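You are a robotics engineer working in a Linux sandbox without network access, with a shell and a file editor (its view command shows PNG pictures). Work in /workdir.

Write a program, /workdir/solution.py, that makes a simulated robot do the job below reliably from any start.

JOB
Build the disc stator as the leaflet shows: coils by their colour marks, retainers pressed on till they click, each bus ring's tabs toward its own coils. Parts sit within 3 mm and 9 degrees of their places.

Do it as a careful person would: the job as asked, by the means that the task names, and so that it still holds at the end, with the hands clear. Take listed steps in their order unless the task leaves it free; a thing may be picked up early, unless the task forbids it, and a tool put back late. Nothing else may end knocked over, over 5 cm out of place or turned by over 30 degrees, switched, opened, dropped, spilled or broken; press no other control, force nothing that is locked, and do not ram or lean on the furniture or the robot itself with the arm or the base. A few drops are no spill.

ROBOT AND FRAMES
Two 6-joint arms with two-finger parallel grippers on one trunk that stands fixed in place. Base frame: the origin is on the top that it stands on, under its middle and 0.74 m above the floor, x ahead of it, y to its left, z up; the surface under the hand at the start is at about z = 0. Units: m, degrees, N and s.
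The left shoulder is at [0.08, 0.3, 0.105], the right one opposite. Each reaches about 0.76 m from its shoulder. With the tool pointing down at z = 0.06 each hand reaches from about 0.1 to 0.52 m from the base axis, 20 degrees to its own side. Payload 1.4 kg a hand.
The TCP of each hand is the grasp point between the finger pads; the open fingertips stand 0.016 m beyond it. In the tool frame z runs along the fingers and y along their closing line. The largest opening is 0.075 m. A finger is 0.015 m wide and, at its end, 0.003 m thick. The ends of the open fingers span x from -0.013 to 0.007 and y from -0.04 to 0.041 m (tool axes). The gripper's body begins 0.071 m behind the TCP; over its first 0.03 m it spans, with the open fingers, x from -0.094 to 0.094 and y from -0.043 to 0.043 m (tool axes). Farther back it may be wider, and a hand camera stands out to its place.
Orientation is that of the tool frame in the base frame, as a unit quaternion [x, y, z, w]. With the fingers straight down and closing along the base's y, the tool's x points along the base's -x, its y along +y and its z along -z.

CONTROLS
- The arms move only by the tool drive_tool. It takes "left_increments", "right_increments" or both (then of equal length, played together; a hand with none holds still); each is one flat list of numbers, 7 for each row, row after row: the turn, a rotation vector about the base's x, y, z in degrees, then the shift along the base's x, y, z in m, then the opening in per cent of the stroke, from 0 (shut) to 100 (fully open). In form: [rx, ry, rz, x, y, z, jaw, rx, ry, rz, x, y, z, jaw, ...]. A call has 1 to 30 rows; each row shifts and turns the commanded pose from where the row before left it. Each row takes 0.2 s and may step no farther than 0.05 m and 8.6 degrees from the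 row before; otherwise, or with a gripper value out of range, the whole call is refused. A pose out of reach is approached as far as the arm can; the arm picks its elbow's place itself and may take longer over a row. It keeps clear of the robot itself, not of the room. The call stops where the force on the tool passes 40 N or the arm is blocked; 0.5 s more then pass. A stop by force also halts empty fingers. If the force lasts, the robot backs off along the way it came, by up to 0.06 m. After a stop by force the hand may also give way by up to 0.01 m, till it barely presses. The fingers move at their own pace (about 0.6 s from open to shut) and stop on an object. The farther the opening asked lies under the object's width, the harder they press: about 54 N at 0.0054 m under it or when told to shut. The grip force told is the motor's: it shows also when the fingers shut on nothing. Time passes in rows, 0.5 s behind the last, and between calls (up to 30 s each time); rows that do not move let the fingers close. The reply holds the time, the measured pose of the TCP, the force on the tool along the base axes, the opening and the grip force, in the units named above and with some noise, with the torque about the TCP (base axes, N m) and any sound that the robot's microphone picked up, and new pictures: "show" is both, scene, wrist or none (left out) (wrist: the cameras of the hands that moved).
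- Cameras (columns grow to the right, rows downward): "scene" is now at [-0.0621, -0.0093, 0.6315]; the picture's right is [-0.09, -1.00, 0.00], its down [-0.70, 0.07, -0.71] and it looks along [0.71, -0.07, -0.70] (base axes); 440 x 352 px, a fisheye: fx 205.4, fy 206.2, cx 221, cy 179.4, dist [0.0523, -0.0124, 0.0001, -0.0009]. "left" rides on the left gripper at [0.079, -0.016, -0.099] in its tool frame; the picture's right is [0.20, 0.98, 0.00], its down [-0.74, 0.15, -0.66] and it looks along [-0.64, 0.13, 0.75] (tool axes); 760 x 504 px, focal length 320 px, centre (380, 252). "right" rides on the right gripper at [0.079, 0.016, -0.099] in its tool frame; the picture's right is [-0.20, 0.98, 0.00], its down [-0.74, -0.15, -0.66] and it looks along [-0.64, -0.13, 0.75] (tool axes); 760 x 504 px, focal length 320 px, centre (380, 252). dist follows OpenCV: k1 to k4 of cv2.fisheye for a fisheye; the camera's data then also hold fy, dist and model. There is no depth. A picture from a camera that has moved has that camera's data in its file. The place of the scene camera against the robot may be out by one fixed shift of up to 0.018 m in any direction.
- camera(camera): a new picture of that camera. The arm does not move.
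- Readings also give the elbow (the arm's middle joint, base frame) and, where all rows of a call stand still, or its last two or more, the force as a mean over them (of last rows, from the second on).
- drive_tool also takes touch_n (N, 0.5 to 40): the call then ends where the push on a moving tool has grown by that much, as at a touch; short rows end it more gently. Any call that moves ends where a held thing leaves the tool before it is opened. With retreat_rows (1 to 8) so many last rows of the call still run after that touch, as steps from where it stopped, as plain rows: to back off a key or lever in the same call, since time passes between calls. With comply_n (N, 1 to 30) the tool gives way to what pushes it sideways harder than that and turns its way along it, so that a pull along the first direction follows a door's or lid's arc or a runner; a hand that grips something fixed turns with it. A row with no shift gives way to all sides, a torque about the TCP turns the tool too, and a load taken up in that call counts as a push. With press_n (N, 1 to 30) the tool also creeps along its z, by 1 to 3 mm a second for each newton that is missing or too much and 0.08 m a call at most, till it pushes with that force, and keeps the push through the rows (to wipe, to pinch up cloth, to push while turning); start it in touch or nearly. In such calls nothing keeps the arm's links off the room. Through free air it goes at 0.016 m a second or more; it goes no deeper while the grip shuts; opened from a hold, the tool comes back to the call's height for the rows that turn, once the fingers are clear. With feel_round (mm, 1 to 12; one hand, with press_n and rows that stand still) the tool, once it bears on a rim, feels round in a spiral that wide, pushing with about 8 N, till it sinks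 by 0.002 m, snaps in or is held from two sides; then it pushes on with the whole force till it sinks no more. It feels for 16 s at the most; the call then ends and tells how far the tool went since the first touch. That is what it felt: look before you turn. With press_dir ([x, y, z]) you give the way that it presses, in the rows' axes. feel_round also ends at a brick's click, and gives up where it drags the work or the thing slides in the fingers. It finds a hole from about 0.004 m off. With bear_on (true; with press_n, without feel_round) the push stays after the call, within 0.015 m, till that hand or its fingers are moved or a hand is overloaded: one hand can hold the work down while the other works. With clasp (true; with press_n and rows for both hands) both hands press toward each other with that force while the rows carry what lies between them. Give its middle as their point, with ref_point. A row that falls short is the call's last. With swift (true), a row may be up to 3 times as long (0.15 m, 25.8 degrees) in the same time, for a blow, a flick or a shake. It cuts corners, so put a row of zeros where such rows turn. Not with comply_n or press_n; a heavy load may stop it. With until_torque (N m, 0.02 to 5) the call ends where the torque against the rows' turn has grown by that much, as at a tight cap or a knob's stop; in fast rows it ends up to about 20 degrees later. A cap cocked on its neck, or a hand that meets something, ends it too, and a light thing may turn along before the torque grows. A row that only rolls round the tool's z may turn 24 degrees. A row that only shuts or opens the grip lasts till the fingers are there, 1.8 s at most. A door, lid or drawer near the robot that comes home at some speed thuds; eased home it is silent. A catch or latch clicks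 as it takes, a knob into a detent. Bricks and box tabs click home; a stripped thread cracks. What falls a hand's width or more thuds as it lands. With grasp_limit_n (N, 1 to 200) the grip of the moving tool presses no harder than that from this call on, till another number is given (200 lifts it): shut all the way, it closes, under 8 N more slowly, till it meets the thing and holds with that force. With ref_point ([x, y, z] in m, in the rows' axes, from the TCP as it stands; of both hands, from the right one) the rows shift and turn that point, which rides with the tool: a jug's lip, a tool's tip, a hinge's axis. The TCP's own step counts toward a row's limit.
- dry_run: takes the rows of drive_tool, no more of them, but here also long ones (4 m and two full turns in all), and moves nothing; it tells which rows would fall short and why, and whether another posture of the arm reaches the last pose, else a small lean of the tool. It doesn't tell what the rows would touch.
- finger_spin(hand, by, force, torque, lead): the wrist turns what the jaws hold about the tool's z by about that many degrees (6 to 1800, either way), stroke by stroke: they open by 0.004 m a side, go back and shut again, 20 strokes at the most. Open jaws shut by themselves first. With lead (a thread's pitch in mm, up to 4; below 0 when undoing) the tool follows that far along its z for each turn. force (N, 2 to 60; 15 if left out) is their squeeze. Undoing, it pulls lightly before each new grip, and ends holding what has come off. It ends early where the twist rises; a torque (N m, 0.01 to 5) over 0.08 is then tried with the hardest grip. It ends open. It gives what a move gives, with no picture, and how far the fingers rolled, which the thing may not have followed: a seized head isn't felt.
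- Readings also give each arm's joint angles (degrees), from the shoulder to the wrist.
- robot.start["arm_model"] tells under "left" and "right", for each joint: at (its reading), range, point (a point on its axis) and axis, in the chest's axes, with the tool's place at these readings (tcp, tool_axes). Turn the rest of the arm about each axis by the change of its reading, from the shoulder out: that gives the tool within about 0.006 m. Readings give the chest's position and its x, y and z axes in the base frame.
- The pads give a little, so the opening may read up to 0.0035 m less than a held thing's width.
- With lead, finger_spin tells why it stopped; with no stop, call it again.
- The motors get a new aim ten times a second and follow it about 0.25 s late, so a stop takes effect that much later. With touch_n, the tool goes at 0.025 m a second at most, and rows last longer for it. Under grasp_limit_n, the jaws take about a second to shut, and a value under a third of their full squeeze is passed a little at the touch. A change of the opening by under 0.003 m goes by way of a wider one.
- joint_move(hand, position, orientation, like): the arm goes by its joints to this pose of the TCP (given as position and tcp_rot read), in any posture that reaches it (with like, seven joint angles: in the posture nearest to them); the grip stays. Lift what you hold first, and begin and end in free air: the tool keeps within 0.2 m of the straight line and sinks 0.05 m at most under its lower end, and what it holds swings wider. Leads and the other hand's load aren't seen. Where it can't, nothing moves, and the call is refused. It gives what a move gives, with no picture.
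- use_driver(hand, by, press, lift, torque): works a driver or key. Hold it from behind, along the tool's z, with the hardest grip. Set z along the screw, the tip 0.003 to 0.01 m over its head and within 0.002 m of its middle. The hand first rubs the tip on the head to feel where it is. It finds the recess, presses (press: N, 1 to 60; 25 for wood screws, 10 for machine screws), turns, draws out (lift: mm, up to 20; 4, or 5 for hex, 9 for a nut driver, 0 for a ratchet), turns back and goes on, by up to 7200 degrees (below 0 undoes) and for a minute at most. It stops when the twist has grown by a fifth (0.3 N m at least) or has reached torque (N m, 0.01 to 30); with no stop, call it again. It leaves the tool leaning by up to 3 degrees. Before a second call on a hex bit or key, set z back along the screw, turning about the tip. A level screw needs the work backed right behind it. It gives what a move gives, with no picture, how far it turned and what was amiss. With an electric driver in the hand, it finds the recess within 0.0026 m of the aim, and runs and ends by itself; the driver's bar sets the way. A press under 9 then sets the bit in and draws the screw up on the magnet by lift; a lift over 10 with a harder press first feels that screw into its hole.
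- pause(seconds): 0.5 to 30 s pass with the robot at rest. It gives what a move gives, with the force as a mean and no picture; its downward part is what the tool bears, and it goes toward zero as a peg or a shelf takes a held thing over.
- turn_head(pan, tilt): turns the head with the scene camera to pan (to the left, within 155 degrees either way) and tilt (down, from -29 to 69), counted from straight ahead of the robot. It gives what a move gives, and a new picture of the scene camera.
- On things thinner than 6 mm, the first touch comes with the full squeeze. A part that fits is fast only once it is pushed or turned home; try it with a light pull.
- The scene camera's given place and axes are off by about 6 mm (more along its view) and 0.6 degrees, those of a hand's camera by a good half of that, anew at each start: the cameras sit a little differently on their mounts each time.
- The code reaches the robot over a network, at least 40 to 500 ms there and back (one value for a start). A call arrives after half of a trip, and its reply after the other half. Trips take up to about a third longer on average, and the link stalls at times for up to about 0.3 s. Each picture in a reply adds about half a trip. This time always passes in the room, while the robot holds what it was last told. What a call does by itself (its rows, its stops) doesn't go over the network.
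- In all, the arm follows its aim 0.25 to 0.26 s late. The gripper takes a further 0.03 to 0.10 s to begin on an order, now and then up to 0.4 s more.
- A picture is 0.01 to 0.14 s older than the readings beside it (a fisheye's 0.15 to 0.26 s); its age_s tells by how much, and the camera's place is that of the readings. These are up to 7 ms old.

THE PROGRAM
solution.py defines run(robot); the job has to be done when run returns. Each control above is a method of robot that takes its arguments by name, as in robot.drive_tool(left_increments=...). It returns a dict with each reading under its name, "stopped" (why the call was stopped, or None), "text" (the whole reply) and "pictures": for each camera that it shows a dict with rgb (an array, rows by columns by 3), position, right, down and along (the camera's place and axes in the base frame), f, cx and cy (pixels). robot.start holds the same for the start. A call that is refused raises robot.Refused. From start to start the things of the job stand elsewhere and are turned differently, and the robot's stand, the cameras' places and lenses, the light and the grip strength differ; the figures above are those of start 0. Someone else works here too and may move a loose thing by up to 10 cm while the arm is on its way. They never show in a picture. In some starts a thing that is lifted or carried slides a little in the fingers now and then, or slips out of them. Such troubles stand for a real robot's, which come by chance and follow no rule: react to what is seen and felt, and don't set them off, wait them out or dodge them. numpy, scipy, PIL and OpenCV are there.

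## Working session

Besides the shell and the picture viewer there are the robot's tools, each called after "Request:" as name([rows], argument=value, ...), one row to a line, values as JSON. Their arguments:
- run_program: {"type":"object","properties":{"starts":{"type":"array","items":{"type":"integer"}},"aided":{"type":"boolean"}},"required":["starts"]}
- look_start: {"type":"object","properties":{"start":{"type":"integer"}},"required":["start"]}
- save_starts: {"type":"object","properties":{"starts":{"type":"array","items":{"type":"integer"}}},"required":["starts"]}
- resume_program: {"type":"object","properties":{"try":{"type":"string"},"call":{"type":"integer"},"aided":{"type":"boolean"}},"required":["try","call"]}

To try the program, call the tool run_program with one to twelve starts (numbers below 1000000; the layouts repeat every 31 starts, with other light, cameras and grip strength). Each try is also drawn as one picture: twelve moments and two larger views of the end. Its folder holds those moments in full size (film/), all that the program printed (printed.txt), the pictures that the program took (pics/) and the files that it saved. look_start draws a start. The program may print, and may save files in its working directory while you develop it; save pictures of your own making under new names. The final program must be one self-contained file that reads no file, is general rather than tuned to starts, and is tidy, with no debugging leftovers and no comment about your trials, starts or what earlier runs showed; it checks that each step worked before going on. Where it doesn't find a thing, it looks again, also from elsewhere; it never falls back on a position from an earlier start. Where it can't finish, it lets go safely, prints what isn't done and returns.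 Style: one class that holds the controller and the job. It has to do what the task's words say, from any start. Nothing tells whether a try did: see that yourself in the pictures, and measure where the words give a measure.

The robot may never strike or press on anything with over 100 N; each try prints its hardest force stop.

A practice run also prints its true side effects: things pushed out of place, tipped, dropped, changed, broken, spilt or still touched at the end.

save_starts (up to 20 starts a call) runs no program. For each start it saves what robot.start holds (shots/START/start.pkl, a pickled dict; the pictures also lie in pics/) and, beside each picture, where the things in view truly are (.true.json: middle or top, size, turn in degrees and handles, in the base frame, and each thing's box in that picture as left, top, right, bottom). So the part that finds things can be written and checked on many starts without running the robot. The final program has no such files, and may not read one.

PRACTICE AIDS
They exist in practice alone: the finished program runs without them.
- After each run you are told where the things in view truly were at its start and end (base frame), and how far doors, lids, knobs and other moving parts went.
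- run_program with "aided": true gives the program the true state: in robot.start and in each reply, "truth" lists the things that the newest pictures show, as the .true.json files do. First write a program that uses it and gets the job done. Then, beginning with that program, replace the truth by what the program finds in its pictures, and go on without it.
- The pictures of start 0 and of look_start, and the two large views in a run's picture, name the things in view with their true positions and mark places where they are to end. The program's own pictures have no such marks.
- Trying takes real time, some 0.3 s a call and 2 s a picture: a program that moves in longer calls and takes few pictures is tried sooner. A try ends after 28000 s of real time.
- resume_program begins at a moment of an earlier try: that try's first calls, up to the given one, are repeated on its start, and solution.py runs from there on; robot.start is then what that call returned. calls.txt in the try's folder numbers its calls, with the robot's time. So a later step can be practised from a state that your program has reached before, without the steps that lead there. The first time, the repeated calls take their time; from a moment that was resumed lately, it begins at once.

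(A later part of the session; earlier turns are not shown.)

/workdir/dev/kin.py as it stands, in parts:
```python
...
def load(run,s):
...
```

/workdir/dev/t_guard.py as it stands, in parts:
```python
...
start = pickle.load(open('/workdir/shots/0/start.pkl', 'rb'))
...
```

```bash
cd /workdir; grep -n "choose\|DRY\|Planning\|blocked" runs/033_start135/dbg.txt | sed -n '18,120p' | cut -c1-260; cat dev/t_guard.py
```

```text
315:Planning afresh for a blue bus ring: it is no longer as it lay.
316:#470 DRY ght hand would fall short: row 15, 16, 17 (row 15: the arm would meet the robot's body; short by 0.02 m and 0.0 degrees; no clear posture reaches the last pose from here)
317:#471 DRY ht hand would fall short: row 14, 15, 16 (row 14: the arm would meet the robot's body; short by 0.009 m and 0.0 degrees; no clear posture reaches the last pose from here)
318:#472 DRY ht hand would fall short: row 16, 17, 18 (row 16: the arm would meet the robot's body; short by 0.009 m and 0.0 degrees; no clear posture reaches the last pose from here)
319:#473 DRY ht hand would fall short: row 22, 23, 24 (row 22: the arm would meet the robot's body; short by 0.011 m and 0.0 degrees; no clear posture reaches the last pose from here)
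320:#474 DRY ht hand would fall short: row 14, 15, 16 (row 14: the arm would meet the robot's body; short by 0.008 m and 0.0 degrees; no clear posture reaches the last pose from here)
321:#475 DRY ht hand would fall short: row 16, 17, 18 (row 16: the arm would meet the robot's body; short by 0.009 m and 0.0 degrees; no clear posture reaches the last pose from here)
322:#476 DRY ht hand would fall short: row 19, 20, 21 (row 19: the arm would meet the robot's body; short by 0.007 m and 0.0 degrees; another posture of the arm reaches the last pose)
323:#477 DRY ht hand would fall short: row 23, 24, 25 (row 23: the arm would meet the robot's body; short by 0.009 m and 2.0 degrees; no clear posture reaches the last pose from here)
324:#478 DRY nd would fall short: row 18, 19, 20, 21 (row 18: the arm would meet the robot's body; short by 0.051 m and 10.0 degrees; no clear posture reaches the last pose from here)
325:#479 DRY left hand would fall short: row 14, 15 (row 14: the arm would meet the robot's body; short by 0.013 m and 0.0 degrees; no clear posture reaches the last pose from here)
326:#480 DRY would fall short: row 17, 18, 19, 20, 21 (row 17: the arm would meet the robot's body; short by 0.011 m and 3.0 degrees; no clear posture reaches the last pose from here)
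327:#481 DRY ft hand would fall short: row 22, 23, 24 (row 22: the arm would meet the robot's body; short by 0.015 m and 0.0 degrees; another posture of the arm reaches the last pose)
328:#482 DRY s body; short by 0.019 m and 0.0 degrees; no clear posture reaches the last pose from here; it does with the tool turned by [-12.0, 4.0, 7.0] degrees about the base axes)
329:#483 DRY ody; short by 0.011 m and 0.0 degrees; no clear posture reaches the last pose from here; it does with the tool turned by [-12.0, 24.0, -14.0] degrees about the base axes)
330:#483 t=725.6 choose right blue bus ring [  94.4 -201.7   14.2    8.3    1.1] pitch -15 w 0.044 cost 168.7 cpu 1.1
331:  #484 {} F [-0.3, -0.9, -0.2] z 0.1149 w 0.0744 right hand out of reach, approached as far as the arm can: row 15 (row 15: the arm would meet the robot's body; short by 0.015 m and 0.0 degrees) | stops so far: 1 | stopped in row 15 (right hand): the arm w
332:Planning afresh for a blue bus ring: the arm was held up on its way.
333:#485 DRY ight hand would fall short: row 6, 7, 8, 9 (row 6: the arm would meet the robot's body; short by 0.01 m and 0.0 degrees; no clear posture reaches the last pose from here)
334:#486 DRY ht hand would fall short: row 11, 12, 13 (row 11: the arm would meet the robot's body; short by 0.033 m and 0.0 degrees; no clear posture reaches the last pose from here)
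335:#487 DRY ight hand would fall short: row 9, 10, 11 (row 9: the arm would meet the robot's body; short by 0.014 m and 0.0 degrees; no clear posture reaches the last pose from here)
336:#488 DRY ht hand would fall short: row 17, 18, 19 (row 17: the arm would meet the robot's body; short by 0.009 m and 0.0 degrees; no clear posture reaches the last pose from here)
337:#489 DRY and would fall short: row 11, 12, 13, 14 (row 11: the arm would meet the robot's body; short by 0.004 m and 0.0 degrees; no clear posture reaches the last pose from here)
338:#490 DRY body; short by 0.013 m and 0.0 degrees; no clear posture reaches the last pose from here; it does with the tool turned by [12.0, 24.0, -13.0] degrees about the base axes)
339:#491 DRY right hand would fall short: row 15 (row 15: the arm would meet the robot's body; short by 0.019 m and 0.0 degrees; another posture of the arm reaches the last pose)
340:#492 DRY  body; short by 0.007 m and 1.0 degrees; no clear posture reaches the last pose from here; it does with the tool turned by [9.0, 20.0, -20.0] degrees about the base axes)
342:#494 DRY nd would fall short: row 18, 19, 20, 21 (row 18: the arm would meet the robot's body; short by 0.049 m and 10.0 degrees; no clear posture reaches the last pose from here)
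343:#495 DRY ody; short by 0.011 m and 0.0 degrees; no clear posture reaches the last pose from here; it does with the tool turned by [-11.0, 26.0, -11.0] degrees about the base axes)
344:#496 DRY would fall short: row 17, 18, 19, 20, 21 (row 17: the arm would meet the robot's body; short by 0.008 m and 2.0 degrees; no clear posture reaches the last pose from here)
345:#497 DRY ft hand would fall short: row 22, 23, 24 (row 22: the arm would meet the robot's body; short by 0.012 m and 0.0 degrees; another posture of the arm reaches the last pose)
346:#498 DRY  body; short by 0.015 m and 0.0 degrees; no clear posture reaches the last pose from here; it does with the tool turned by [-9.0, -6.0, 10.0] degrees about the base axes)
347:#499 DRY s body; short by 0.01 m and 0.0 degrees; no clear posture reaches the last pose from here; it does with the tool turned by [-26.0, 14.0, 0.0] degrees about the base axes)
348:#499 t=740.4 choose right blue bus ring [  94.4 -201.7   14.2    8.3    1.1] pitch -38 w 0.044 cost 175.7 cpu 1.1
364:Planning afresh for a blue bus ring: the fingers do not get around it.
365:#514 DRY ht hand would fall short: row 11, 12, 13 (row 11: the arm would meet the robot's body; short by 0.022 m and 0.0 degrees; no clear posture reaches the last pose from here)
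366:#515 DRY ht hand would fall short: row 14, 15, 16 (row 14: the arm would meet the robot's body; short by 0.017 m and 0.0 degrees; no clear posture reaches the last pose from here)
367:#516 DRY ht hand would fall short: row 12, 13, 14 (row 12: the arm would meet the robot's body; short by 0.013 m and 0.0 degrees; no clear posture reaches the last pose from here)
368:#517 DRY ht hand would fall short: row 20, 21, 22 (row 20: the arm would meet the robot's body; short by 0.009 m and 0.0 degrees; no clear posture reaches the last pose from here)
369:#518 DRY ht hand would fall short: row 15, 16, 17 (row 15: the arm would meet the robot's body; short by 0.017 m and 0.0 degrees; no clear posture reaches the last pose from here)
370:#519 DRY ht hand would fall short: row 13, 14, 15 (row 13: the arm would meet the robot's body; short by 0.011 m and 0.0 degrees; no clear posture reaches the last pose from here)
371:#520 DRY ht hand would fall short: row 17, 18, 19 (row 17: the arm would meet the robot's body; short by 0.004 m and 0.0 degrees; another posture of the arm reaches the last pose)
372:#521 DRY ht hand would fall short: row 21, 22, 23 (row 21: the arm would meet the robot's body; short by 0.008 m and 1.0 degrees; no clear posture reaches the last pose from here)
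374:#523 DRY nd would fall short: row 18, 19, 20, 21 (row 18: the arm would meet the robot's body; short by 0.048 m and 10.0 degrees; no clear posture reaches the last pose from here)
375:#524 DRY ody; short by 0.013 m and 0.0 degrees; no clear posture reaches the last pose from here; it does with the tool turned by [-11.0, 26.0, -11.0] degrees about the base axes)
376:#525 DRY would fall short: row 17, 18, 19, 20, 21 (row 17: the arm would meet the robot's body; short by 0.008 m and 2.0 degrees; no clear posture reaches the last pose from here)
377:#526 DRY ft hand would fall short: row 22, 23, 24 (row 22: the arm would meet the robot's body; short by 0.011 m and 0.0 degrees; another posture of the arm reaches the last pose)
378:#527 DRY  body; short by 0.014 m and 0.0 degrees; no clear posture reaches the last pose from here; it does with the tool turned by [-9.0, -7.0, 10.0] degrees about the base axes)
379:#528 DRY  body; short by 0.011 m and 0.0 degrees; no clear posture reaches the last pose from here; it does with the tool turned by [-27.0, 14.0, 0.0] degrees about the base axes)
380:#528 t=769.5 choose right blue bus ring [  95.4 -201.6    4.7    8.7    0.4] pitch -38 w 0.044 cost 177.6 cpu 1.1
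381:  #529 {} F [0.8, -0.8, 0.1] z 0.1029 w 0.0746 right hand out of reach, approached as far as the arm can: row 14 (row 14: the arm would meet the robot's body; short by 0.004 m and 0.0 degrees) | stops so far: 2 | stopped in row 14 (right hand): the arm was
382:Planning afresh for a blue bus ring: the arm was held up on its way.
383:#530 DRY and would fall short: row 11, 12, 13, 14 (row 11: the arm would meet the robot's body; short by 0.009 m and 0.0 degrees; no clear posture reaches the last pose from here)
384:#531 DRY right hand would fall short: row 8, 9, 10 (row 8: the arm would meet the robot's body; short by 0.032 m and 0.0 degrees; no clear posture reaches the last pose from here)
385:#532 DRY ht hand would fall short: row 13, 14, 15 (row 13: the arm would meet the robot's body; short by 0.011 m and 0.0 degrees; no clear posture reaches the last pose from here)
386:#533 DRY ht hand would fall short: row 22, 23, 24 (row 22: the arm would meet the robot's body; short by 0.008 m and 0.0 degrees; no clear posture reaches the last pose from here)
387:#534 DRY ht hand would fall short: row 7, 8, 9, 10 (row 7: the arm would meet the robot's body; short by 0.008 m and 0.0 degrees; no clear posture reaches the last pose from here)
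388:#535 DRY  body; short by 0.01 m and 0.0 degrees; no clear posture reaches the last pose from here; it does with the tool turned by [12.0, 24.0, -13.0] degrees about the base axes)
390:#538 DRY would fall short: row 17, 18, 19, 20, 21 (row 17: the arm would meet the robot's body; short by 0.008 m and 2.0 degrees; no clear posture reaches the last pose from here)
391:#538 t=781.2 choose right blue bus ring [  95.4 -201.6    4.7    8.7    0.4] pitch -38 w 0.044 cost 28.7 cpu 0.8
394:  #541 {} F [1.6, 0.8, -0.3] z 0.0685 w 0.0574 stops so far: 3 | stopped in row 3 (right hand): the arm was blocked (hand on the robot's body); the commanded pose is now the measured one
406:Planning afresh for a blue bus ring: the fingers do not get around it.
407:#553 DRY ht hand would fall short: row 16, 17, 18 (row 16: the arm would meet the robot's body; short by 0.032 m and 0.0 degrees; no clear posture reaches the last pose from here)
408:#554 DRY ht hand would fall short: row 20, 21, 22 (row 20: the arm would meet the robot's body; short by 0.021 m and 0.0 degrees; no clear posture reaches the last pose from here)
409:#555 DRY ht hand would fall short: row 17, 18, 19 (row 17: the arm would meet the robot's body; short by 0.006 m and 0.0 degrees; no clear posture reaches the last pose from here)
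410:#556 DRY ht hand would fall short: row 18, 19, 20 (row 18: the arm would meet the robot's body; short by 0.004 m and 0.0 degrees; no clear posture reaches the last pose from here)
411:#557 DRY ht hand would fall short: row 20, 21, 22 (row 20: the arm would meet the robot's body; short by 0.014 m and 0.0 degrees; no clear posture reaches the last pose from here)
412:#558 DRY ht hand would fall short: row 18, 19, 20 (row 18: the arm would meet the robot's body; short by 0.006 m and 0.0 degrees; no clear posture reaches the last pose from here)
413:#559 DRY ody; short by 0.007 m and 0.0 degrees; no clear posture reaches the last pose from here; it does with the tool turned by [-17.0, -13.0, 20.0] degrees about the base axes)
414:#560 DRY ht hand would fall short: row 19, 20, 21 (row 19: the arm would meet the robot's body; short by 0.004 m and 1.0 degrees; no clear posture reaches the last pose from here)
416:#562 DRY and would fall short: row 18, 19, 20, 21 (row 18: the arm would meet the robot's body; short by 0.05 m and 10.0 degrees; no clear posture reaches the last pose from here)
417:#563 DRY ody; short by 0.011 m and 0.0 degrees; no clear posture reaches the last pose from here; it does with the tool turned by [-11.0, 26.0, -11.0] degrees about the base axes)
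418:#564 DRY nd would fall short: row 18, 19, 20, 21 (row 18: the arm would meet the robot's body; short by 0.055 m and 12.0 degrees; no clear posture reaches the last pose from here)
419:#565 DRY ft hand would fall short: row 22, 23, 24 (row 22: the arm would meet the robot's body; short by 0.012 m and 0.0 degrees; another posture of the arm reaches the last pose)
420:#566 DRY  body; short by 0.015 m and 0.0 degrees; no clear posture reaches the last pose from here; it does with the tool turned by [-9.0, -7.0, 10.0] degrees about the base axes)
421:#567 DRY s body; short by 0.01 m and 0.0 degrees; no clear posture reaches the last pose from here; it does with the tool turned by [-6.0, 12.0, -7.0] degrees about the base axes)
422:#567 t=810.5 choose left blue bus ring [  94.4 -200.3    5.4    8.6    0.2] pitch -38 w 0.044 cost 177.4 cpu 1.3
427:Planning afresh for a blue bus ring: the arm was held up on its way.
430:#574 DRY ht hand would fall short: row 15, 16, 17 (row 15: the arm would meet the robot's body; short by 0.032 m and 0.0 degrees; no clear posture reaches the last pose from here)
431:#575 DRY ht hand would fall short: row 14, 15, 16 (row 14: the arm would meet the robot's body; short by 0.013 m and 0.0 degrees; no clear posture reaches the last pose from here)
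432:#576 DRY ht hand would fall short: row 16, 17, 18 (row 16: the arm would meet the robot's body; short by 0.011 m and 0.0 degrees; no clear posture reaches the last pose from here)
433:#577 DRY ht hand would fall short: row 22, 23, 24 (row 22: the arm would meet the robot's body; short by 0.011 m and 0.0 degrees; no clear posture reaches the last pose from here)
434:#578 DRY ht hand would fall short: row 14, 15, 16 (row 14: the arm would meet the robot's body; short by 0.008 m and 0.0 degrees; no clear posture reaches the last pose from here)
435:#579 DRY ght hand would fall short: row 16, 17, 18 (row 16: the arm would meet the robot's body; short by 0.01 m and 0.0 degrees; no clear posture reaches the last pose from here)
436:#580 DRY ht hand would fall short: row 19, 20, 21 (row 19: the arm would meet the robot's body; short by 0.004 m and 0.0 degrees; another posture of the arm reaches the last pose)
437:#581 DRY ht hand would fall short: row 23, 24, 25 (row 23: the arm would meet the robot's body; short by 0.009 m and 2.0 degrees; no clear posture reaches the last pose from here)
438:#582 DRY and would fall short: row 18, 19, 20, 21 (row 18: the arm would meet the robot's body; short by 0.05 m and 10.0 degrees; no clear posture reaches the last pose from here)
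439:#583 DRY ody; short by 0.011 m and 0.0 degrees; no clear posture reaches the last pose from here; it does with the tool turned by [-11.0, 26.0, -11.0] degrees about the base axes)
440:#584 DRY nd would fall short: row 18, 19, 20, 21 (row 18: the arm would meet the robot's body; short by 0.055 m and 12.0 degrees; no clear posture reaches the last pose from here)
441:#585 DRY ft hand would fall short: row 22, 23, 24 (row 22: the arm would meet the robot's body; short by 0.011 m and 0.0 degrees; another posture of the arm reaches the last pose)
442:#586 DRY  body; short by 0.015 m and 0.0 degrees; no clear posture reaches the last pose from here; it does with the tool turned by [-9.0, -7.0, 10.0] degrees about the base axes)
443:#587 DRY s body; short by 0.01 m and 0.0 degrees; no clear posture reaches the last pose from here; it does with the tool turned by [-27.0, 14.0, 1.0] degrees about the base axes)
444:#587 t=831.3 choose left blue bus ring [  94.4 -200.3    5.4    8.6    0.2] pitch 43 w 0.044 cost 178.8 cpu 0.9
448:Planning afresh for a blue bus ring: it is no longer as it lay.
453:#595 DRY and would fall short: row 13, 14, 15, 16 (row 13: the arm would meet the robot's body; short by 0.008 m and 0.0 degrees; no clear posture reaches the last pose from here)
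454:#596 DRY ht hand would fall short: row 14, 15, 16 (row 14: the arm would meet the robot's body; short by 0.021 m and 0.0 degrees; no clear posture reaches the last pose from here)
455:#597 DRY ht hand would fall short: row 14, 15, 16 (row 14: the arm would meet the robot's body; short by 0.013 m and 0.0 degrees; no clear posture reaches the last pose from here)
456:#598 DRY ht hand would fall short: row 16, 17, 18 (row 16: the arm would meet the robot's body; short by 0.011 m and 0.0 degrees; no clear posture reaches the last pose from here)
457:#599 DRY ht hand would fall short: row 18, 19, 20 (row 18: the arm would meet the robot's body; short by 0.005 m and 0.0 degrees; another posture of the arm reaches the last pose)
458:#600 DRY ht hand would fall short: row 22, 23, 24 (row 22: the arm would meet the robot's body; short by 0.011 m and 0.0 degrees; no clear posture reaches the last pose from here)
459:#601 DRY ht hand would fall short: row 14, 15, 16 (row 14: the arm would meet the robot's body; short by 0.009 m and 0.0 degrees; no clear posture reaches the last pose from here)
460:#602 DRY ht hand would fall short: row 17, 18, 19 (row 17: the arm would meet the robot's body; short by 0.012 m and 0.0 degrees; no clear posture reaches the last pose from here)
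461:#603 DRY right hand would fall short: row 20, 21 (row 20: the arm would meet the robot's body; short by 0.026 m and 0.0 degrees; another posture of the arm reaches the last pose)
462:#604 DRY ht hand would fall short: row 23, 24, 25 (row 23: the arm would meet the robot's body; short by 0.014 m and 1.0 degrees; no clear posture reaches the last pose from here)
import sys, pickle, re, glob, collections; sys.path.insert(0, '/workdir/src')
from core import *
start = pickle.load(open('/workdir/shots/0/start.pkl', 'rb'))
arms = {n: describe_arm(start, n) for n in ('left', 'right')}
D = sum((pickle.load(open(f, 'rb')) for f in glob.glob('/workdir/runs/034_*/probe.pkl')), [])
cnt = collections.Counter(); B = []
for d in D:
    m = re.search(r'\(row (\d+): ([^;]*); short by ([\d.]+)', d['text'])
    d['why'] = m.group(2) if m else 'ok'; d['row'] = int(m.group(1)) - 1 if m else len(d['postures']); d['short'] = float(m.group(3)) if m else 0
    cnt[d['which'], d['why'], d['row'] < d['lead']] += 1
    if m and d['row'] >= d['lead'] and 'meet' in d['why']:
        d['r'] = 0.2 - 0.008 * (d['row'] - d['lead'] + 1) + d['short']; B.append(d)
if __name__ == '__main__':
    for k, v in sorted(cnt.items()): print(k, v)
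    print(collections.Counter(d['short'] for d in B).most_common(12))
    for which in ('own', 'other', 'column'):
        for z in (0.003, 0.04, 0.09):
            for op in (0, 0.045, 0.075):
                r = [d['r'] for d in B if d['which'] == which and d['z'] == z and d['opening'] == op]
                if r: print(which, z, op, len(r), (np.percentile(r, [0, 2, 10, 50, 90]) * 1e3).round(0))
    for d in sorted((d for d in B if d['z'] == 0.003 and d['which'] != 'column'), key=lambda d: d['r'])[:25]:
        a = arms[d['arm']]; P = chain(a, d['postures'][d['row']])[0]
        print(d['which'], d['arm'], 'r %.0f b %.0f tilt %.0f op %.0f' % (d['r'] * 1e3, d['b'], d['tilt'], d['opening'] * 1e3), 'x', P[:3, 0].round(2), 'z', P[:3, 2].round(2))
```

```bash
cd /workdir; cat src/b_vision.py; cat dev/t_plan.py | head -60; nproc; free -g
```

```text
# ---------------------------------------------------------------- vision

SURE = 0.62     # the share of a part's outline that a picture must confirm


def ramp(values, start, end):
    return np.clip((values - start) / (end - start), 0, 1)


def shades(rgb, table):
    """How much each pixel looks like each shade. The greys are judged against the bluish table."""
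    red, green, blue = cv2.split(rgb + 2)
    top, low = np.maximum(np.maximum(red, green), blue), np.minimum(np.minimum(red, green), blue)
    hue = (green - blue) / np.maximum(red - blue, 1)
    light, warmth = green / float(table[1]), np.log(red / blue * float(table[2] / table[0]))
    ivory = np.maximum(ramp(light, 1.5, 2), ramp(warmth, 0.06, 0.16) * ramp(light, 0.35, 0.55))
    return [ramp(1 - np.maximum(green, blue) / red, 0.2, 0.6) * ramp(hue, 0.3, 0.15),
            ramp(1 - blue / np.minimum(red, green * 1.2), 0.25, 0.6) * ramp(hue, 0.45, 0.65),
            ramp(1 - red / blue, 0.4, 0.68),
            ivory * ramp(1 - low / top, 0.4, 0.28),
            ramp(1 - blue / red, 0.15, 0.4) * ramp(hue, 0.1, 0.22) * ramp(hue, 0.65, 0.5),
            ramp(top / float(table.max()), 0.85, 0.45),
            ramp(np.abs(warmth), 0.13, 0.08) * ramp(light, 1.7, 1.4) * ramp(light, 0.3, 0.45),
            np.ones_like(red)]


def given_pose(picture):
    axes = np.c_[picture['right'], picture['down'], picture['along']]
    return frame(Rotation.from_matrix(axes).as_matrix(), picture['position'])


def make_view(picture, pose, table=None):
    """A picture with its camera's lens and pose."""
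    rgb = picture['rgb'].astype(np.float32)
    view = Record(rgb=rgb, pose=pose, size=np.array(rgb.shape[1::-1]), dist=picture.get('dist'),
                  focal=np.array([picture['f'], picture.get('fy', picture['f'])]),
                  centre=np.array([picture['cx'], picture['cy']]) - 0.5)
    if table is None:
        pixels, shown = image_of(view, grid(0.01, 0.2, 0.45, 0) + (0.25, 0, 0))
        colours = sample(rgb, pixels[None, shown])[0] + 2
        bluest = np.argsort(colours[:, 0] / colours[:, 2])[len(colours) // 10:len(colours) // 2]
        table = np.median(colours[bluest], axis=0)
    view.table, view.shades = table, shades(rgb, table)
    return view


def project(view, points):
    """The pixels of points in the camera's frame."""
    slopes = points[..., :2] / np.maximum(points[..., 2:], 1e-3)
    if view.dist is not None:
        radius = np.linalg.norm(slopes, axis=-1, keepdims=True) + 1e-9
        angle = np.arctan(radius)
        slopes = slopes * angle / radius * np.polyval([*view.dist[::-1], 1], angle ** 2)
    return slopes * view.focal + view.centre


def image_of(view, points):
    """The pixels of points in the base frame, and which of them lie in the picture."""
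    local = apply(inverse(view.pose), points)
    pixels = project(view, local)
    return pixels, (local[:, 2] > 0.02) & (pixels > 4).all(1) & (pixels < view.size - 5).all(1)


def ground(view, pixel, height):
    """Where a pixel's ray meets a level plane."""
    slopes = (pixel - view.centre) / view.focal
    if view.dist is not None:
        slopes = cv2.fisheye.undistortPoints(slopes[None, None], np.eye(3), np.array(view.dist, float))[0, 0]
    ray = view.pose[:3, :3] @ np.r_[slopes, 1]
    return view.pose[:3, 3] + ray * (height - view.pose[2, 3]) / min(ray[2], -1e-3)


def sample(image, pixels):
    pixels = pixels.astype(np.float32)
    return cv2.remap(image, pixels[..., 0], pixels[..., 1], cv2.INTER_LINEAR, borderMode=cv2.BORDER_REPLICATE)


def hidden(view, points, things, margin):
    """Which points lie behind any of the things, given as shape and pose and grown by the margin."""
    covered = np.zeros(len(points), bool)
    for shape, pose in things:
        local, eye = apply(inverse(pose), points), apply(inverse(pose), view.pose[:3, 3])
        for planes in shape.bodies:
            here, there = (place @ planes[:, :3].T + planes[:, 3] - margin for place in (local, eye))
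            near = np.flatnonzero(~covered & ~((here > 0) & (there > 0)).any(1))
            here = here[near]
            share = here / np.where(np.abs(here - there) < 1e-9, 1e-9, here - there)
            covered[near] = np.where(here > 0, share, 0).max(1) < np.where(there > 0, share, 1).min(1)
    return covered


def facing(view, shape, pose):
    """The edge samples that lie on the side of their shape where they show."""
    rays = apply(inverse(pose), view.pose[:3, 3]) - shape.edges[:, :3]
    return shape.edges[((shape.edges[:, 9:15].reshape(-1, 2, 3) * rays[:, None]).sum(2) >= 0).all(1)]


def visible(view, shape, pose, others):
    """The edge samples that the picture should show."""
    rows = facing(view, shape, pose)
    rows = rows[image_of(view, apply(pose, rows[:, :3]))[1]]
    for things, ahead, margin in ((others, 3, 1), ([(shape, pose)], 0, -0.3), ([(shape, pose)], 12, 0.8)):
        rays = view.pose[:3, 3] - apply(pose, rows[:, :3])
        points = view.pose[:3, 3] - rays * (1 - ahead * MM / np.linalg.norm(rays, axis=1, keepdims=True))
        rows = rows[~hidden(view, points, things, margin * MM)]
    return rows


def directions(view, rows):
    """The pixels of edge samples in the camera's frame, with the directions along and out of their outline."""
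    pixels = project(view, rows[:, :3])
    along, out = (project(view, rows[:, :3] + 1e-4 * way) - pixels for way in (rows[:, 3:6], rows[:, 6:9]))
    along /= np.linalg.norm(along, axis=1, keepdims=True) + 1e-12
    normals = along[:, ::-1] * (1, -1)
    return pixels, along, normals * np.where((normals * out).sum(1, keepdims=True) < 0, -1, 1)


def find_edges(view, rows, reach):
    """Seeks each edge sample (in the camera's frame) across its outline, up to so many pixels away.
    Gives the pixels, the outline's normals and which samples were found."""
    pixels, along, normals = directions(view, rows)
    steps = np.arange(-reach - 2.5, reach + 2.6, 0.5)
    lines = pixels[:, None] + steps[:, None] * normals[:, None]
    rgb = sum(sample(view.rgb, lines + side * along[:, None]) for side in (-0.8, 0, 0.8)) / 3
    like = np.zeros(lines.shape[:2])
    for shade in np.unique(rows[:, 15]).astype(int):
        like[rows[:, 15] == shade] = sample(view.shades[shade], lines[rows[:, 15] == shade])
    slope = np.linalg.norm(rgb[:, 2:] - rgb[:, :-2], axis=2)
    before, here, after = slope[:, 2:-4], slope[:, 3:-3], slope[:, 4:-2]
    belongs = like[:, :-8] - rows[:, 16:] * like[:, 8:]
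    peak = (here >= before) & (here > after) & (belongs > 0.3) & (here > 4)
    score = peak * np.sqrt(here) * belongs * np.exp(-0.5 * (steps[4:-4] / reach) ** 2)
    best = np.arange(len(rows)), score.argmax(1)
    bend = np.minimum(before[best] - 2 * here[best] + after[best], -1e-6)
    shift = steps[4:-4][best[1]] + 0.25 * (before[best] - after[best]) / bend
    return pixels + shift[:, None] * normals, normals, score[best] > 0


def fit(view, shape, pose, others, spread, reaches=(8, 5, 3, 2, 2)):
    """Fits a shape's edges to the picture, from a pose that may be off by the spread (mm and degrees,
    in the base's axes). Gives the pose, its information matrix and how many of the visible samples agree."""
    first, back, axes = pose, inverse(view.pose), np.kron(np.eye(2), pose[:3, :3])
    prior = axes.T @ np.diag(np.r_[np.multiply(spread[:3], MM), np.radians(spread[3:])] ** -2) @ axes
    for reach in reaches:
        rows = visible(view, shape, pose, others)
        rows = rows[(rows[:, 16] > 0) | (reach <= 3)]
        if len(rows) < 8:
            return Record(pose=first, information=np.zeros((6, 6)), count=0, share=0)
        pixels, normals, found = find_edges(view, moved(back @ pose, rows), reach)
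        points, pixels, normals = rows[found, :3], pixels[found], normals[found]
        scale = max(0.35, reach / 5)
        for _ in range(4):
            local = apply(back @ pose, points)
            errors = ((project(view, local) - pixels) * normals).sum(1)
            slopes = np.c_[normals, -(normals * local[:, :2]).sum(1) / local[:, 2]] * view.focal[0] / local[:, 2:]
            slopes = slopes @ (back @ pose)[:3, :3]
            jacobian = np.c_[slopes, np.cross(points, slopes)]
            weighted = jacobian.T / (1 + (errors / scale) ** 2) / (3 * scale) ** 2
            information = weighted @ jacobian
            pose = pose @ nudge(-np.linalg.solve(information + prior, weighted @ errors + prior @ offset(first, pose)))
    count = int((np.abs(errors) < reach / 2).sum())
    return Record(pose=pose, information=information, count=count, share=count / len(rows))


def search(view, shape, poses, shifts, depth, others=None):
    """Moves each pose by the shift at which the shape's outline best divides its shades from their
    surroundings, judged so deep on either side. Gives the scores and poses, the best first."""
    back, ranked = inverse(view.pose), []
    steps = (shifts @ back[:3, :3].T)[:, None]
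    for pose in poses:
        rows = facing(view, shape, pose) if others is None else visible(view, shape, pose, others)
        rows = moved(back @ pose, rows[rows[:, 16] > 0])
        rows = rows[np.linspace(0, len(rows) - 1, min(len(rows), 48)).astype(int)]
        aside = np.c_[directions(view, rows)[2], np.zeros(len(rows))] * depth
        score = np.zeros(len(shifts))
        for shade, side in product(np.unique(rows[:, 15]).astype(int), (1, -1)):
            points = (rows[:, :3] - side * aside)[rows[:, 15] == shade]
            score += side * sample(view.shades[shade], project(view, points + steps)).sum(1)
        ranked.append((score.max() / 48, frame(place=shifts[score.argmax()]) @ pose))
    return sorted(ranked, key=lambda entry: -entry[0])


def lead_score(view, rows):
    """How clearly the signs of a coil lie on thin upright things."""
    pixels, _, normals = directions(view, rows)
    radius = 2.2 * MM * view.focal[0] / rows[:, 2]
    lines = [pixels[:, None] + (np.arange(-1.5, 1.6, 0.5) + side * radius[:, None])[..., None] * normals[:, None]
             for side in (-1, 0, 1)]
    left, middle, right = (np.log(sample(view.rgb, line) + 20) for line in lines)
    contrast = np.minimum(*(np.linalg.norm(middle - side, axis=2) for side in (left, right))).max(1)
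    return np.clip(contrast / 0.075 - 2, -1, 1).mean()


def hole_score(view, rows):
    """How clearly the first sign of a retainer is darker than all those around it. A face seen nearly
    edge on may not show its hole."""
    points = rows[:, :3] + apply(aligning(UP, rows[0, 3:6]), grid(0.8 * MM, 1.7 * MM, 1.7 * MM, 0))[:, None]
    light = np.log(sample(view.rgb, project(view, points)).mean(2) + 20)
    squareness = rows[0, :3] @ rows[0, 3:6] / np.linalg.norm(rows[0, :3])
    return np.clip((light[:, 1:] - light[:, :1]).min(1).max() / 0.12 - 1, -ramp(squareness, 0.2, 0.35), 1)


def sign_score(view, shape, pose, others):
    """From -1 if the picture lacks the features that tell a part's top from its bottom, to 1 if it shows them."""
    rows = moved(inverse(view.pose) @ pose, visible(view, shape.signs, pose, others))
    shown = len(rows) / max(1, len(shape.signs.edges))
    if shape is RETAINER:
        return hole_score(view, rows) if shown == 1 else 0
    return shown * lead_score(view, rows) if shown else 0


def right_way_up(view, shape, pose, others, top=UP):
    """The pose, or the one with top and bottom exchanged, as the outline is the same for both. Where the
    picture does not tell, the top points the way it was thought to."""
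    return max(pose, pose @ FLIP, key=lambda option: sign_score(view, shape, option, others)
               + 0.8 * bool(rest_of(shape, option)) + 0.09 * option[:3, 2] @ top)


def blobs(view, shade, known, anywhere=False):
    """The pixels of patches of one shade that have about the size of a part and aren't known things, the
    largest first. Unless sought anywhere, they must have table around them."""
    mask = (view.shades[shade] > 0.5).astype(np.uint8)
    for patch in (apply(pose, patch) for shape, pose in known for patch in shape.patches):
        pixels, shown = image_of(view, patch)
        if shown.any():
            hull = cv2.convexHull(np.clip(pixels, -3000, 3000).round().astype(np.int32))
            cv2.polylines(cv2.fillConvexPoly(mask, hull, 0), [hull], True, 0, 5)
    if shade == WHITE:
        whole = mask = mask & (view.rgb[..., 1] > 1.5 * view.table[1])
    else:
        mask = cv2.morphologyEx(mask, cv2.MORPH_OPEN, np.ones((2, 2)))
        whole = mask | cv2.dilate(mask, np.ones((view.size[0] // 12,) * 2)) & (view.shades[COPPER] > 0.5)
    whole = cv2.morphologyEx(whole, cv2.MORPH_CLOSE, np.ones((3, 3)))
    count, labels, stats, centres = cv2.connectedComponentsWithStats(whole)
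    areas, leaflet = np.bincount(labels[mask > 0], minlength=count), [thing for thing in known if thing[0] is LEAFLET]
    for label in sorted(range(1, count), key=lambda label: -areas[label]):
        place, area = ground(view, centres[label], 0.012), areas[label]
        size = area * (np.linalg.norm(place - view.pose[:3, 3]) / view.focal[0] / MM) ** 2
        likely = 80 < size < 7000 if shade != WHITE else 120 < size < 3000 and area > 0.2 * stats[label, 2:4].max() ** 2
        if likely and area >= 6 and place[0] > 0 and not hidden(view, place[None], leaflet, 0 if anywhere else 0.01):
            around = image_of(view, place + lifted(polygon(42, 24), 0))[0]
            if anywhere or sample(view.shades[TABLE], around[None]).mean() > 0.3:
                yield centres[label]


def guesses(view, shape, pixel, anywhere):
    """Ever wider sets of poses for a part seen at a pixel: upright, lying on the table, lying on anything.
    A stretched arm sags, so that the table may seem higher."""
    for rests in (shape.rests[:1], shape.rests[1:]):
        poses = [standing(shape, flat(yaw=yaw) @ aligning(rest.up, UP))
                 for rest in rests for yaw in range(0, shape.repeat if rest.turns == 0 else 360, 15)]
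        yield [frame(pose[:3, :3], ground(view, pixel, pose[2, 3] + sag))
               for pose in poses for sag in (0, 0.011)], (10, 10, 6, 2, 2, 15)
    if anywhere:
        turns = [flat(yaw=yaw) @ nudge([0, 0, 0, 0, np.radians(tilt), 0]) @ flat(yaw=roll - yaw)
                 for tilt in range(0, 91, 18) for yaw in np.arange(0, 360, 18 / max(np.sin(np.radians(tilt)), 0.05))
                 for roll in range(0, shape.repeat, 18)]
        yield [frame(place=ground(view, pixel, height)) @ turn
               for height in (0.02, 0.045) for turn in turns], (15, 15, 15, 15, 15, 15)


def identify(view, shapes, pixel, others, anywhere=False):
    """Which of the shapes the picture shows about that pixel, with its fit."""
    best, ray = Record(shape=None, share=SURE), ground(view, pixel, 0) - view.pose[:3, 3]
    shifts = apply(aligning(UP, ray / np.linalg.norm(ray)), grid(2.5 * MM, 18 * MM, 18 * MM, 0))
    for stage in zip(*(guesses(view, shape, pixel, anywhere) for shape in shapes)):
        for shape, (poses, spread) in zip(shapes, stage):
            ranked = search(view, shape, poses, shifts, 1.2 * MM)
            for score, pose in ranked[:2 + int(len(poses) ** 0.5 / 2)]:
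                if score > 0.2:
                    found = fit(view, shape, pose, others, spread, (8, 5, 4, 3, 2, 2))
                    if found.share > best.share and found.count >= 48:
                        best = Record(shape=shape, pose=found.pose, share=found.share)
        if best.share > 0.88:
            break
    return best
import pickle,time,json,sys
exec(open('/workdir/src/core.py').read())
np.set_printoptions(suppress=True,linewidth=200,precision=2)
def truth(s):
    th={}
    for c in ['scene','left','right']:
        for t in json.load(open(f'/workdir/shots/{s}/pics/000_{c}.true.json'))['things']: th[(t['name'],tuple(t['centre']))]=t
    return list(th.values())
class R:
    Refused=KeyError
S={x.name:x for x in COILS+RINGS}; S['coil retainer']=RETAINER
def setup(s,seed=None,tumble=0):
    r=R(); r.start=pickle.load(open(f'/workdir/shots/{s}/start.pkl','rb')); b=StatorBuilder(r)
    b.leaflet=flat(0.9,0); b.is_clear=lambda *a:True; g=np.random.default_rng((seed or 0)*100+s)
    for t in truth(s):
        p=flat(*t['centre'][:2],yaw=t['yaw'])
        if 'yoke' in t['name']: b.yoke=p
        elif 'leaf' in t['name']: b.leaflet=flat(*t['centre'][:2],yaw=t['yaw']+90)@flat(-0.0965)
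        elif t['name'] in S:
            sh=S[t['name']]; up=UP
            if g.random()<tumble: up=sh.rests[g.choice([1,-1]) if sh is RETAINER else g.integers(len(sh.rests))].up
            b.loose.append(Record(shape=sh,pose=standing(sh,p@aligning(up,UP)),view=None))
    if b.yoke is None:
        p=r.start['pictures']['scene']; b.yoke=b.find_yoke(make_view(p,given_pose(p)))
    if seed is not None:
        for a in b.arms: a.bias=np.radians(g.normal(size=6)*[.6,.6,1,2.5,2,2])
    return b
def play(b):
    msg=[]; worst=0
    while b.seats:
        shape=b.seats[0].shape; b.shifts=0; b.missed=[]
        if not b.spare(shape): b.seats=[x for x in b.seats if x.shape is not shape]; msg.append('-'); continue
        for n in range(8):
            b.seat_costs={}; b.look_at=lambda *a:None; t=time.time()
            try: arm,part,hold=b.choose_part(shape)
            except RuntimeError as e:
                msg.append('\n  FAIL %s %s\n'%(shape.name,[(p.pose[:2,3]*1e3,p.pose[2,:3]) for p in b.spare(shape)])); b.seats=[x for x in b.seats if x.shape is not shape]; break
            worst=max(worst,time.time()-t); t=time.time()
            b.forget(part); pitch=np.degrees(np.arcsin(-(part.pose@hold.tool)[2,0]))
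            arm.held=Record(shape=part.shape,pose=inverse(hold.tool),width=hold.width)
            seat=b.choose_seat(arm,part.shape,hold.tool,hold.width)
            tag=('!' if part.shape is not shape else '')+arm.name[0]+('%.0f'%pitch if abs(pitch)>1 else '')+('(%.0f)'%hold.cost if hold.cost>8 else '')
            if not hold.direct or part.shape is not shape:
                spot=b.choose_spot(arm); b.record(part.shape,spot.final); b.shifts+=1; msg.append(tag+'>'); arm.held=None
                worst=max(worst,time.time()-t)
            else:
                b.seats=[o for o in b.seats if o is not seat.seat]; b.stator=joined([(b.stator,flat()),(shape,seat.pose)]); msg.append(tag+('[%.0f]'%seat.cost if seat.cost>3 else '')+' '); arm.held=None
                break
        else: msg.append('LOOP'); b.seats=b.seats[1:]
    return ''.join(msg),worst
if __name__=='__main__':
  seed=int(sys.argv[1]); tumble=float(sys.argv[2])
  for s in eval(sys.argv[3]):
    b=setup(s,seed,tumble); t=time.time(); m,w=play(b)
    print(s,m,'%.0fs worst %.1f'%(time.time()-t,w),flush=True)
2
               total        used        free      shared  buff/cache   available
Mem:               3           0           3           0           0           3
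Swap:              0           0           0
```

```bash
cd /workdir; ls runs/033_start135 | head -20; ls runs/033_start135/film | head -20; python3 dev/t_guard.py | cut -c1-200; python3 -c "
import pickle
s=pickle.load(open('shots/0/start.pkl','rb')); 
import pprint; pprint.pprint(s['arm_model']['right'])"
```

```text
calls.txt
dbg.txt
film
film.png
log.pkl
pics
printed.txt
solution.py
00_0s.png
01_53s.png
02_99s.png
03_167s.png
04_266s.png
05_412s.png
06_567s.png
07_741s.png
08_918s.png
09_1136s.png
10_1397s.png
11_1685s.png
(np.str_('column'), 'ok', False) 87
(np.str_('column'), 'the arm would meet the other arm', True) 3
(np.str_('column'), "the arm would meet the robot's body", False) 731
(np.str_('column'), "the arm would meet the robot's body", True) 478
(np.str_('other'), 'ok', False) 18
(np.str_('other'), 'the arm would meet the other arm', False) 116
(np.str_('other'), "the arm would meet the robot's body", False) 194
(np.str_('other'), "the arm would meet the robot's body", True) 128
(np.str_('own'), 'ok', False) 42
(np.str_('own'), "the arm would meet the robot's body", False) 3154
(np.str_('own'), "the arm would meet the robot's body", True) 249
[(0.009, 562), (0.008, 550), (0.005, 548), (0.007, 537), (0.006, 522), (0.004, 507), (0.01, 452), (0.011, 240), (0.003, 236), (0.012, 41)]
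own 0.003 0 643 [ 40.  65.  84. 129. 165.]
own 0.003 0.045 584 [ 44.  62.  85. 131. 166.]
own 0.003 0.075 426 [ 60.  73.  98. 136. 166.]
own 0.04 0 300 [ 53.  71.  90. 128. 152.]
own 0.04 0.045 293 [ 58.  74.  88. 128. 154.]
own 0.04 0.075 297 [ 57.  76.  92. 127. 153.]
own 0.09 0 199 [ 68.  71.  78. 106. 115.]
own 0.09 0.045 213 [ 58.  70.  86. 104. 114.]
own 0.09 0.075 199 [ 68.  70.  80. 105. 117.]
other 0.003 0 65 [ 55.  67.  81. 127. 183.]
other 0.003 0.045 46 [ 42.  48.  85. 132. 174.]
other 0.003 0.075 35 [ 80.  87. 107. 161. 185.]
other 0.04 0 32 [ 65.  67.  81. 108. 151.]
other 0.04 0.045 33 [ 61.  66.  75. 106. 146.]
other 0.04 0.075 33 [ 71.  74.  79. 127. 156.]
other 0.09 0 20 [ 56.  58.  65.  78. 103.]
other 0.09 0.045 17 [44. 50. 64. 80. 95.]
other 0.09 0.075 29 [61. 62. 64. 76. 95.]
column 0.003 0 125 [ 31.  40.  63.  92. 131.]
column 0.003 0.045 104 [ 36.  45.  68.  95. 122.]
column 0.003 0.075 106 [ 32.  48.  64. 102. 132.]
column 0.04 0 72 [ 40.  42.  51.  94. 112.]
column 0.04 0.045 84 [ 33.  43.  54.  89. 108.]
column 0.04 0.075 71 [ 33.  41.  57.  88. 108.]
column 0.09 0 49 [ 28.  29.  38.  73. 102.]
column 0.09 0.045 64 [ 30.  31.  39.  72. 104.]
column 0.09 0.075 56 [ 32.  35.  42.  74. 110.]
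own right r 40 b 4 tilt 37 op 0 x [-0.77  0.38  0.52] z [-0.59 -0.11 -0.8 ]
other right r 42 b -28 tilt 39 op 45 x [-0.89  0.03  0.46] z [-0.39  0.49 -0.78]
own left r 44 b 6 tilt 36 op 45 x [-0.89 -0.36  0.28] z [-0.42  0.42 -0.81]
own left r 45 b -31 tilt 38 op 45 x [-0.89 -0.04  0.46] z [-0.43  0.44 -0.79]
own right r 45 b 39 tilt 35 op 45 x [-0.86  0.03  0.5 ] z [-0.49 -0.32 -0.81]
own right r 46 b 33 tilt 33 op 45 x [-0.88  0.12  0.46] z [-0.48 -0.28 -0.84]
own right r 48 b 33 tilt 34 op 45 x [-0.95  0.03  0.3 ] z [-0.28 -0.49 -0.83]
own left r 48 b -17 tilt 32 op 0 x [-0.87 -0.09  0.49] z [-0.5   0.16 -0.85]
other right r 49 b -35 tilt 30 op 45 x [-0.94  0.02  0.33] z [-0.3   0.41 -0.86]
own right r 51 b -6 tilt 37 op 45 x [-0.84 -0.45  0.31] z [-0.49  0.35 -0.8 ]
own left r 52 b -44 tilt 39 op 0 x [-0.94  0.15  0.32] z [-0.17  0.6  -0.78]
own left r 53 b 7 tilt 35 op 0 x [-0.63 -0.56  0.54] z [-0.54 -0.18 -0.82]
other left r 55 b 35 tilt 45 op 0 x [-0.94 -0.2   0.28] z [-0.06 -0.71 -0.7 ]
own left r 57 b -16 tilt 33 op 45 x [-0.9   0.21  0.39] z [-0.25  0.48 -0.84]
own right r 58 b 31 tilt 31 op 45 x [-0.79  0.32  0.52] z [-0.49  0.18 -0.85]
own right r 59 b -14 tilt 33 op 0 x [-0.59  0.78  0.22] z [-0.52 -0.15 -0.84]
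own left r 60 b 118 tilt 33 op 45 x [ 0.88 -0.32  0.36] z [ 0.15 -0.53 -0.84]
own left r 60 b -56 tilt 30 op 75 x [-0.87  0.07  0.5 ] z [-0.48  0.14 -0.86]
own right r 60 b 23 tilt 44 op 0 x [-0.67 -0.74  0.11] z [-0.56  0.4  -0.72]
own left r 60 b 44 tilt 31 op 45 x [-0.97 -0.03  0.25] z [-0.21 -0.46 -0.86]
own left r 60 b -60 tilt 32 op 45 x [-0.87  0.12  0.47] z [-0.41  0.34 -0.84]
own left r 61 b -47 tilt 36 op 75 x [-0.79  0.21  0.57] z [-0.51  0.29 -0.81]
own right r 61 b 16 tilt 28 op 45 x [-0.71  0.54  0.45] z [-0.43  0.17 -0.89]
own right r 62 b 54 tilt 37 op 45 x [-0.8  -0.27  0.54] z [-0.37 -0.48 -0.79]
own left r 62 b -5 tilt 41 op 0 x [-0.64  0.73  0.23] z [-0.59 -0.28 -0.75]
{'at': [0.24, 24.85, 0.0, 72.84, 82.24, 89.77, 0.57],
 'axis': [[0.0, 0.0, 1.0],
          [-0.0042, 1.0, 0.0],
          [0.0, 0.0, 0.0],
          [-0.0042, 1.0, 0.0],
          [-0.0042, 1.0, 0.0],
          [-1.0, -0.0042, -0.0014],
          [0.0014, 0.004, -1.0]],
 'point': [[0.06, -0.3, -0.0409],
           [0.08, -0.2999, 0.0],
           [0.08, -0.2999, 0.0],
           [0.1909, -0.2994, 0.2396],
           [0.4418, -0.2984, 0.2663],
           [0.4814, -0.2982, 0.1924],
           [0.4419, -0.2983, 0.157]],
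 'range': [[-148.0, 173.0],
           [-88.0, 118.0],
           [0.0, 0.0],
           [2.0, 175.0],
           [-88.0, 88.0],
           [2.0, 178.0],
           [-118.0, 118.0]],
 'slides': [False, False, False, False, False, False, False],
 'tcp': [0.3981, -0.2975, 0.0259],
 'tool_axes': [[-1.0, 0.0058, -0.0013],
               [0.0058, 1.0, 0.004],
               [0.0014, 0.004, -1.0]]}
```

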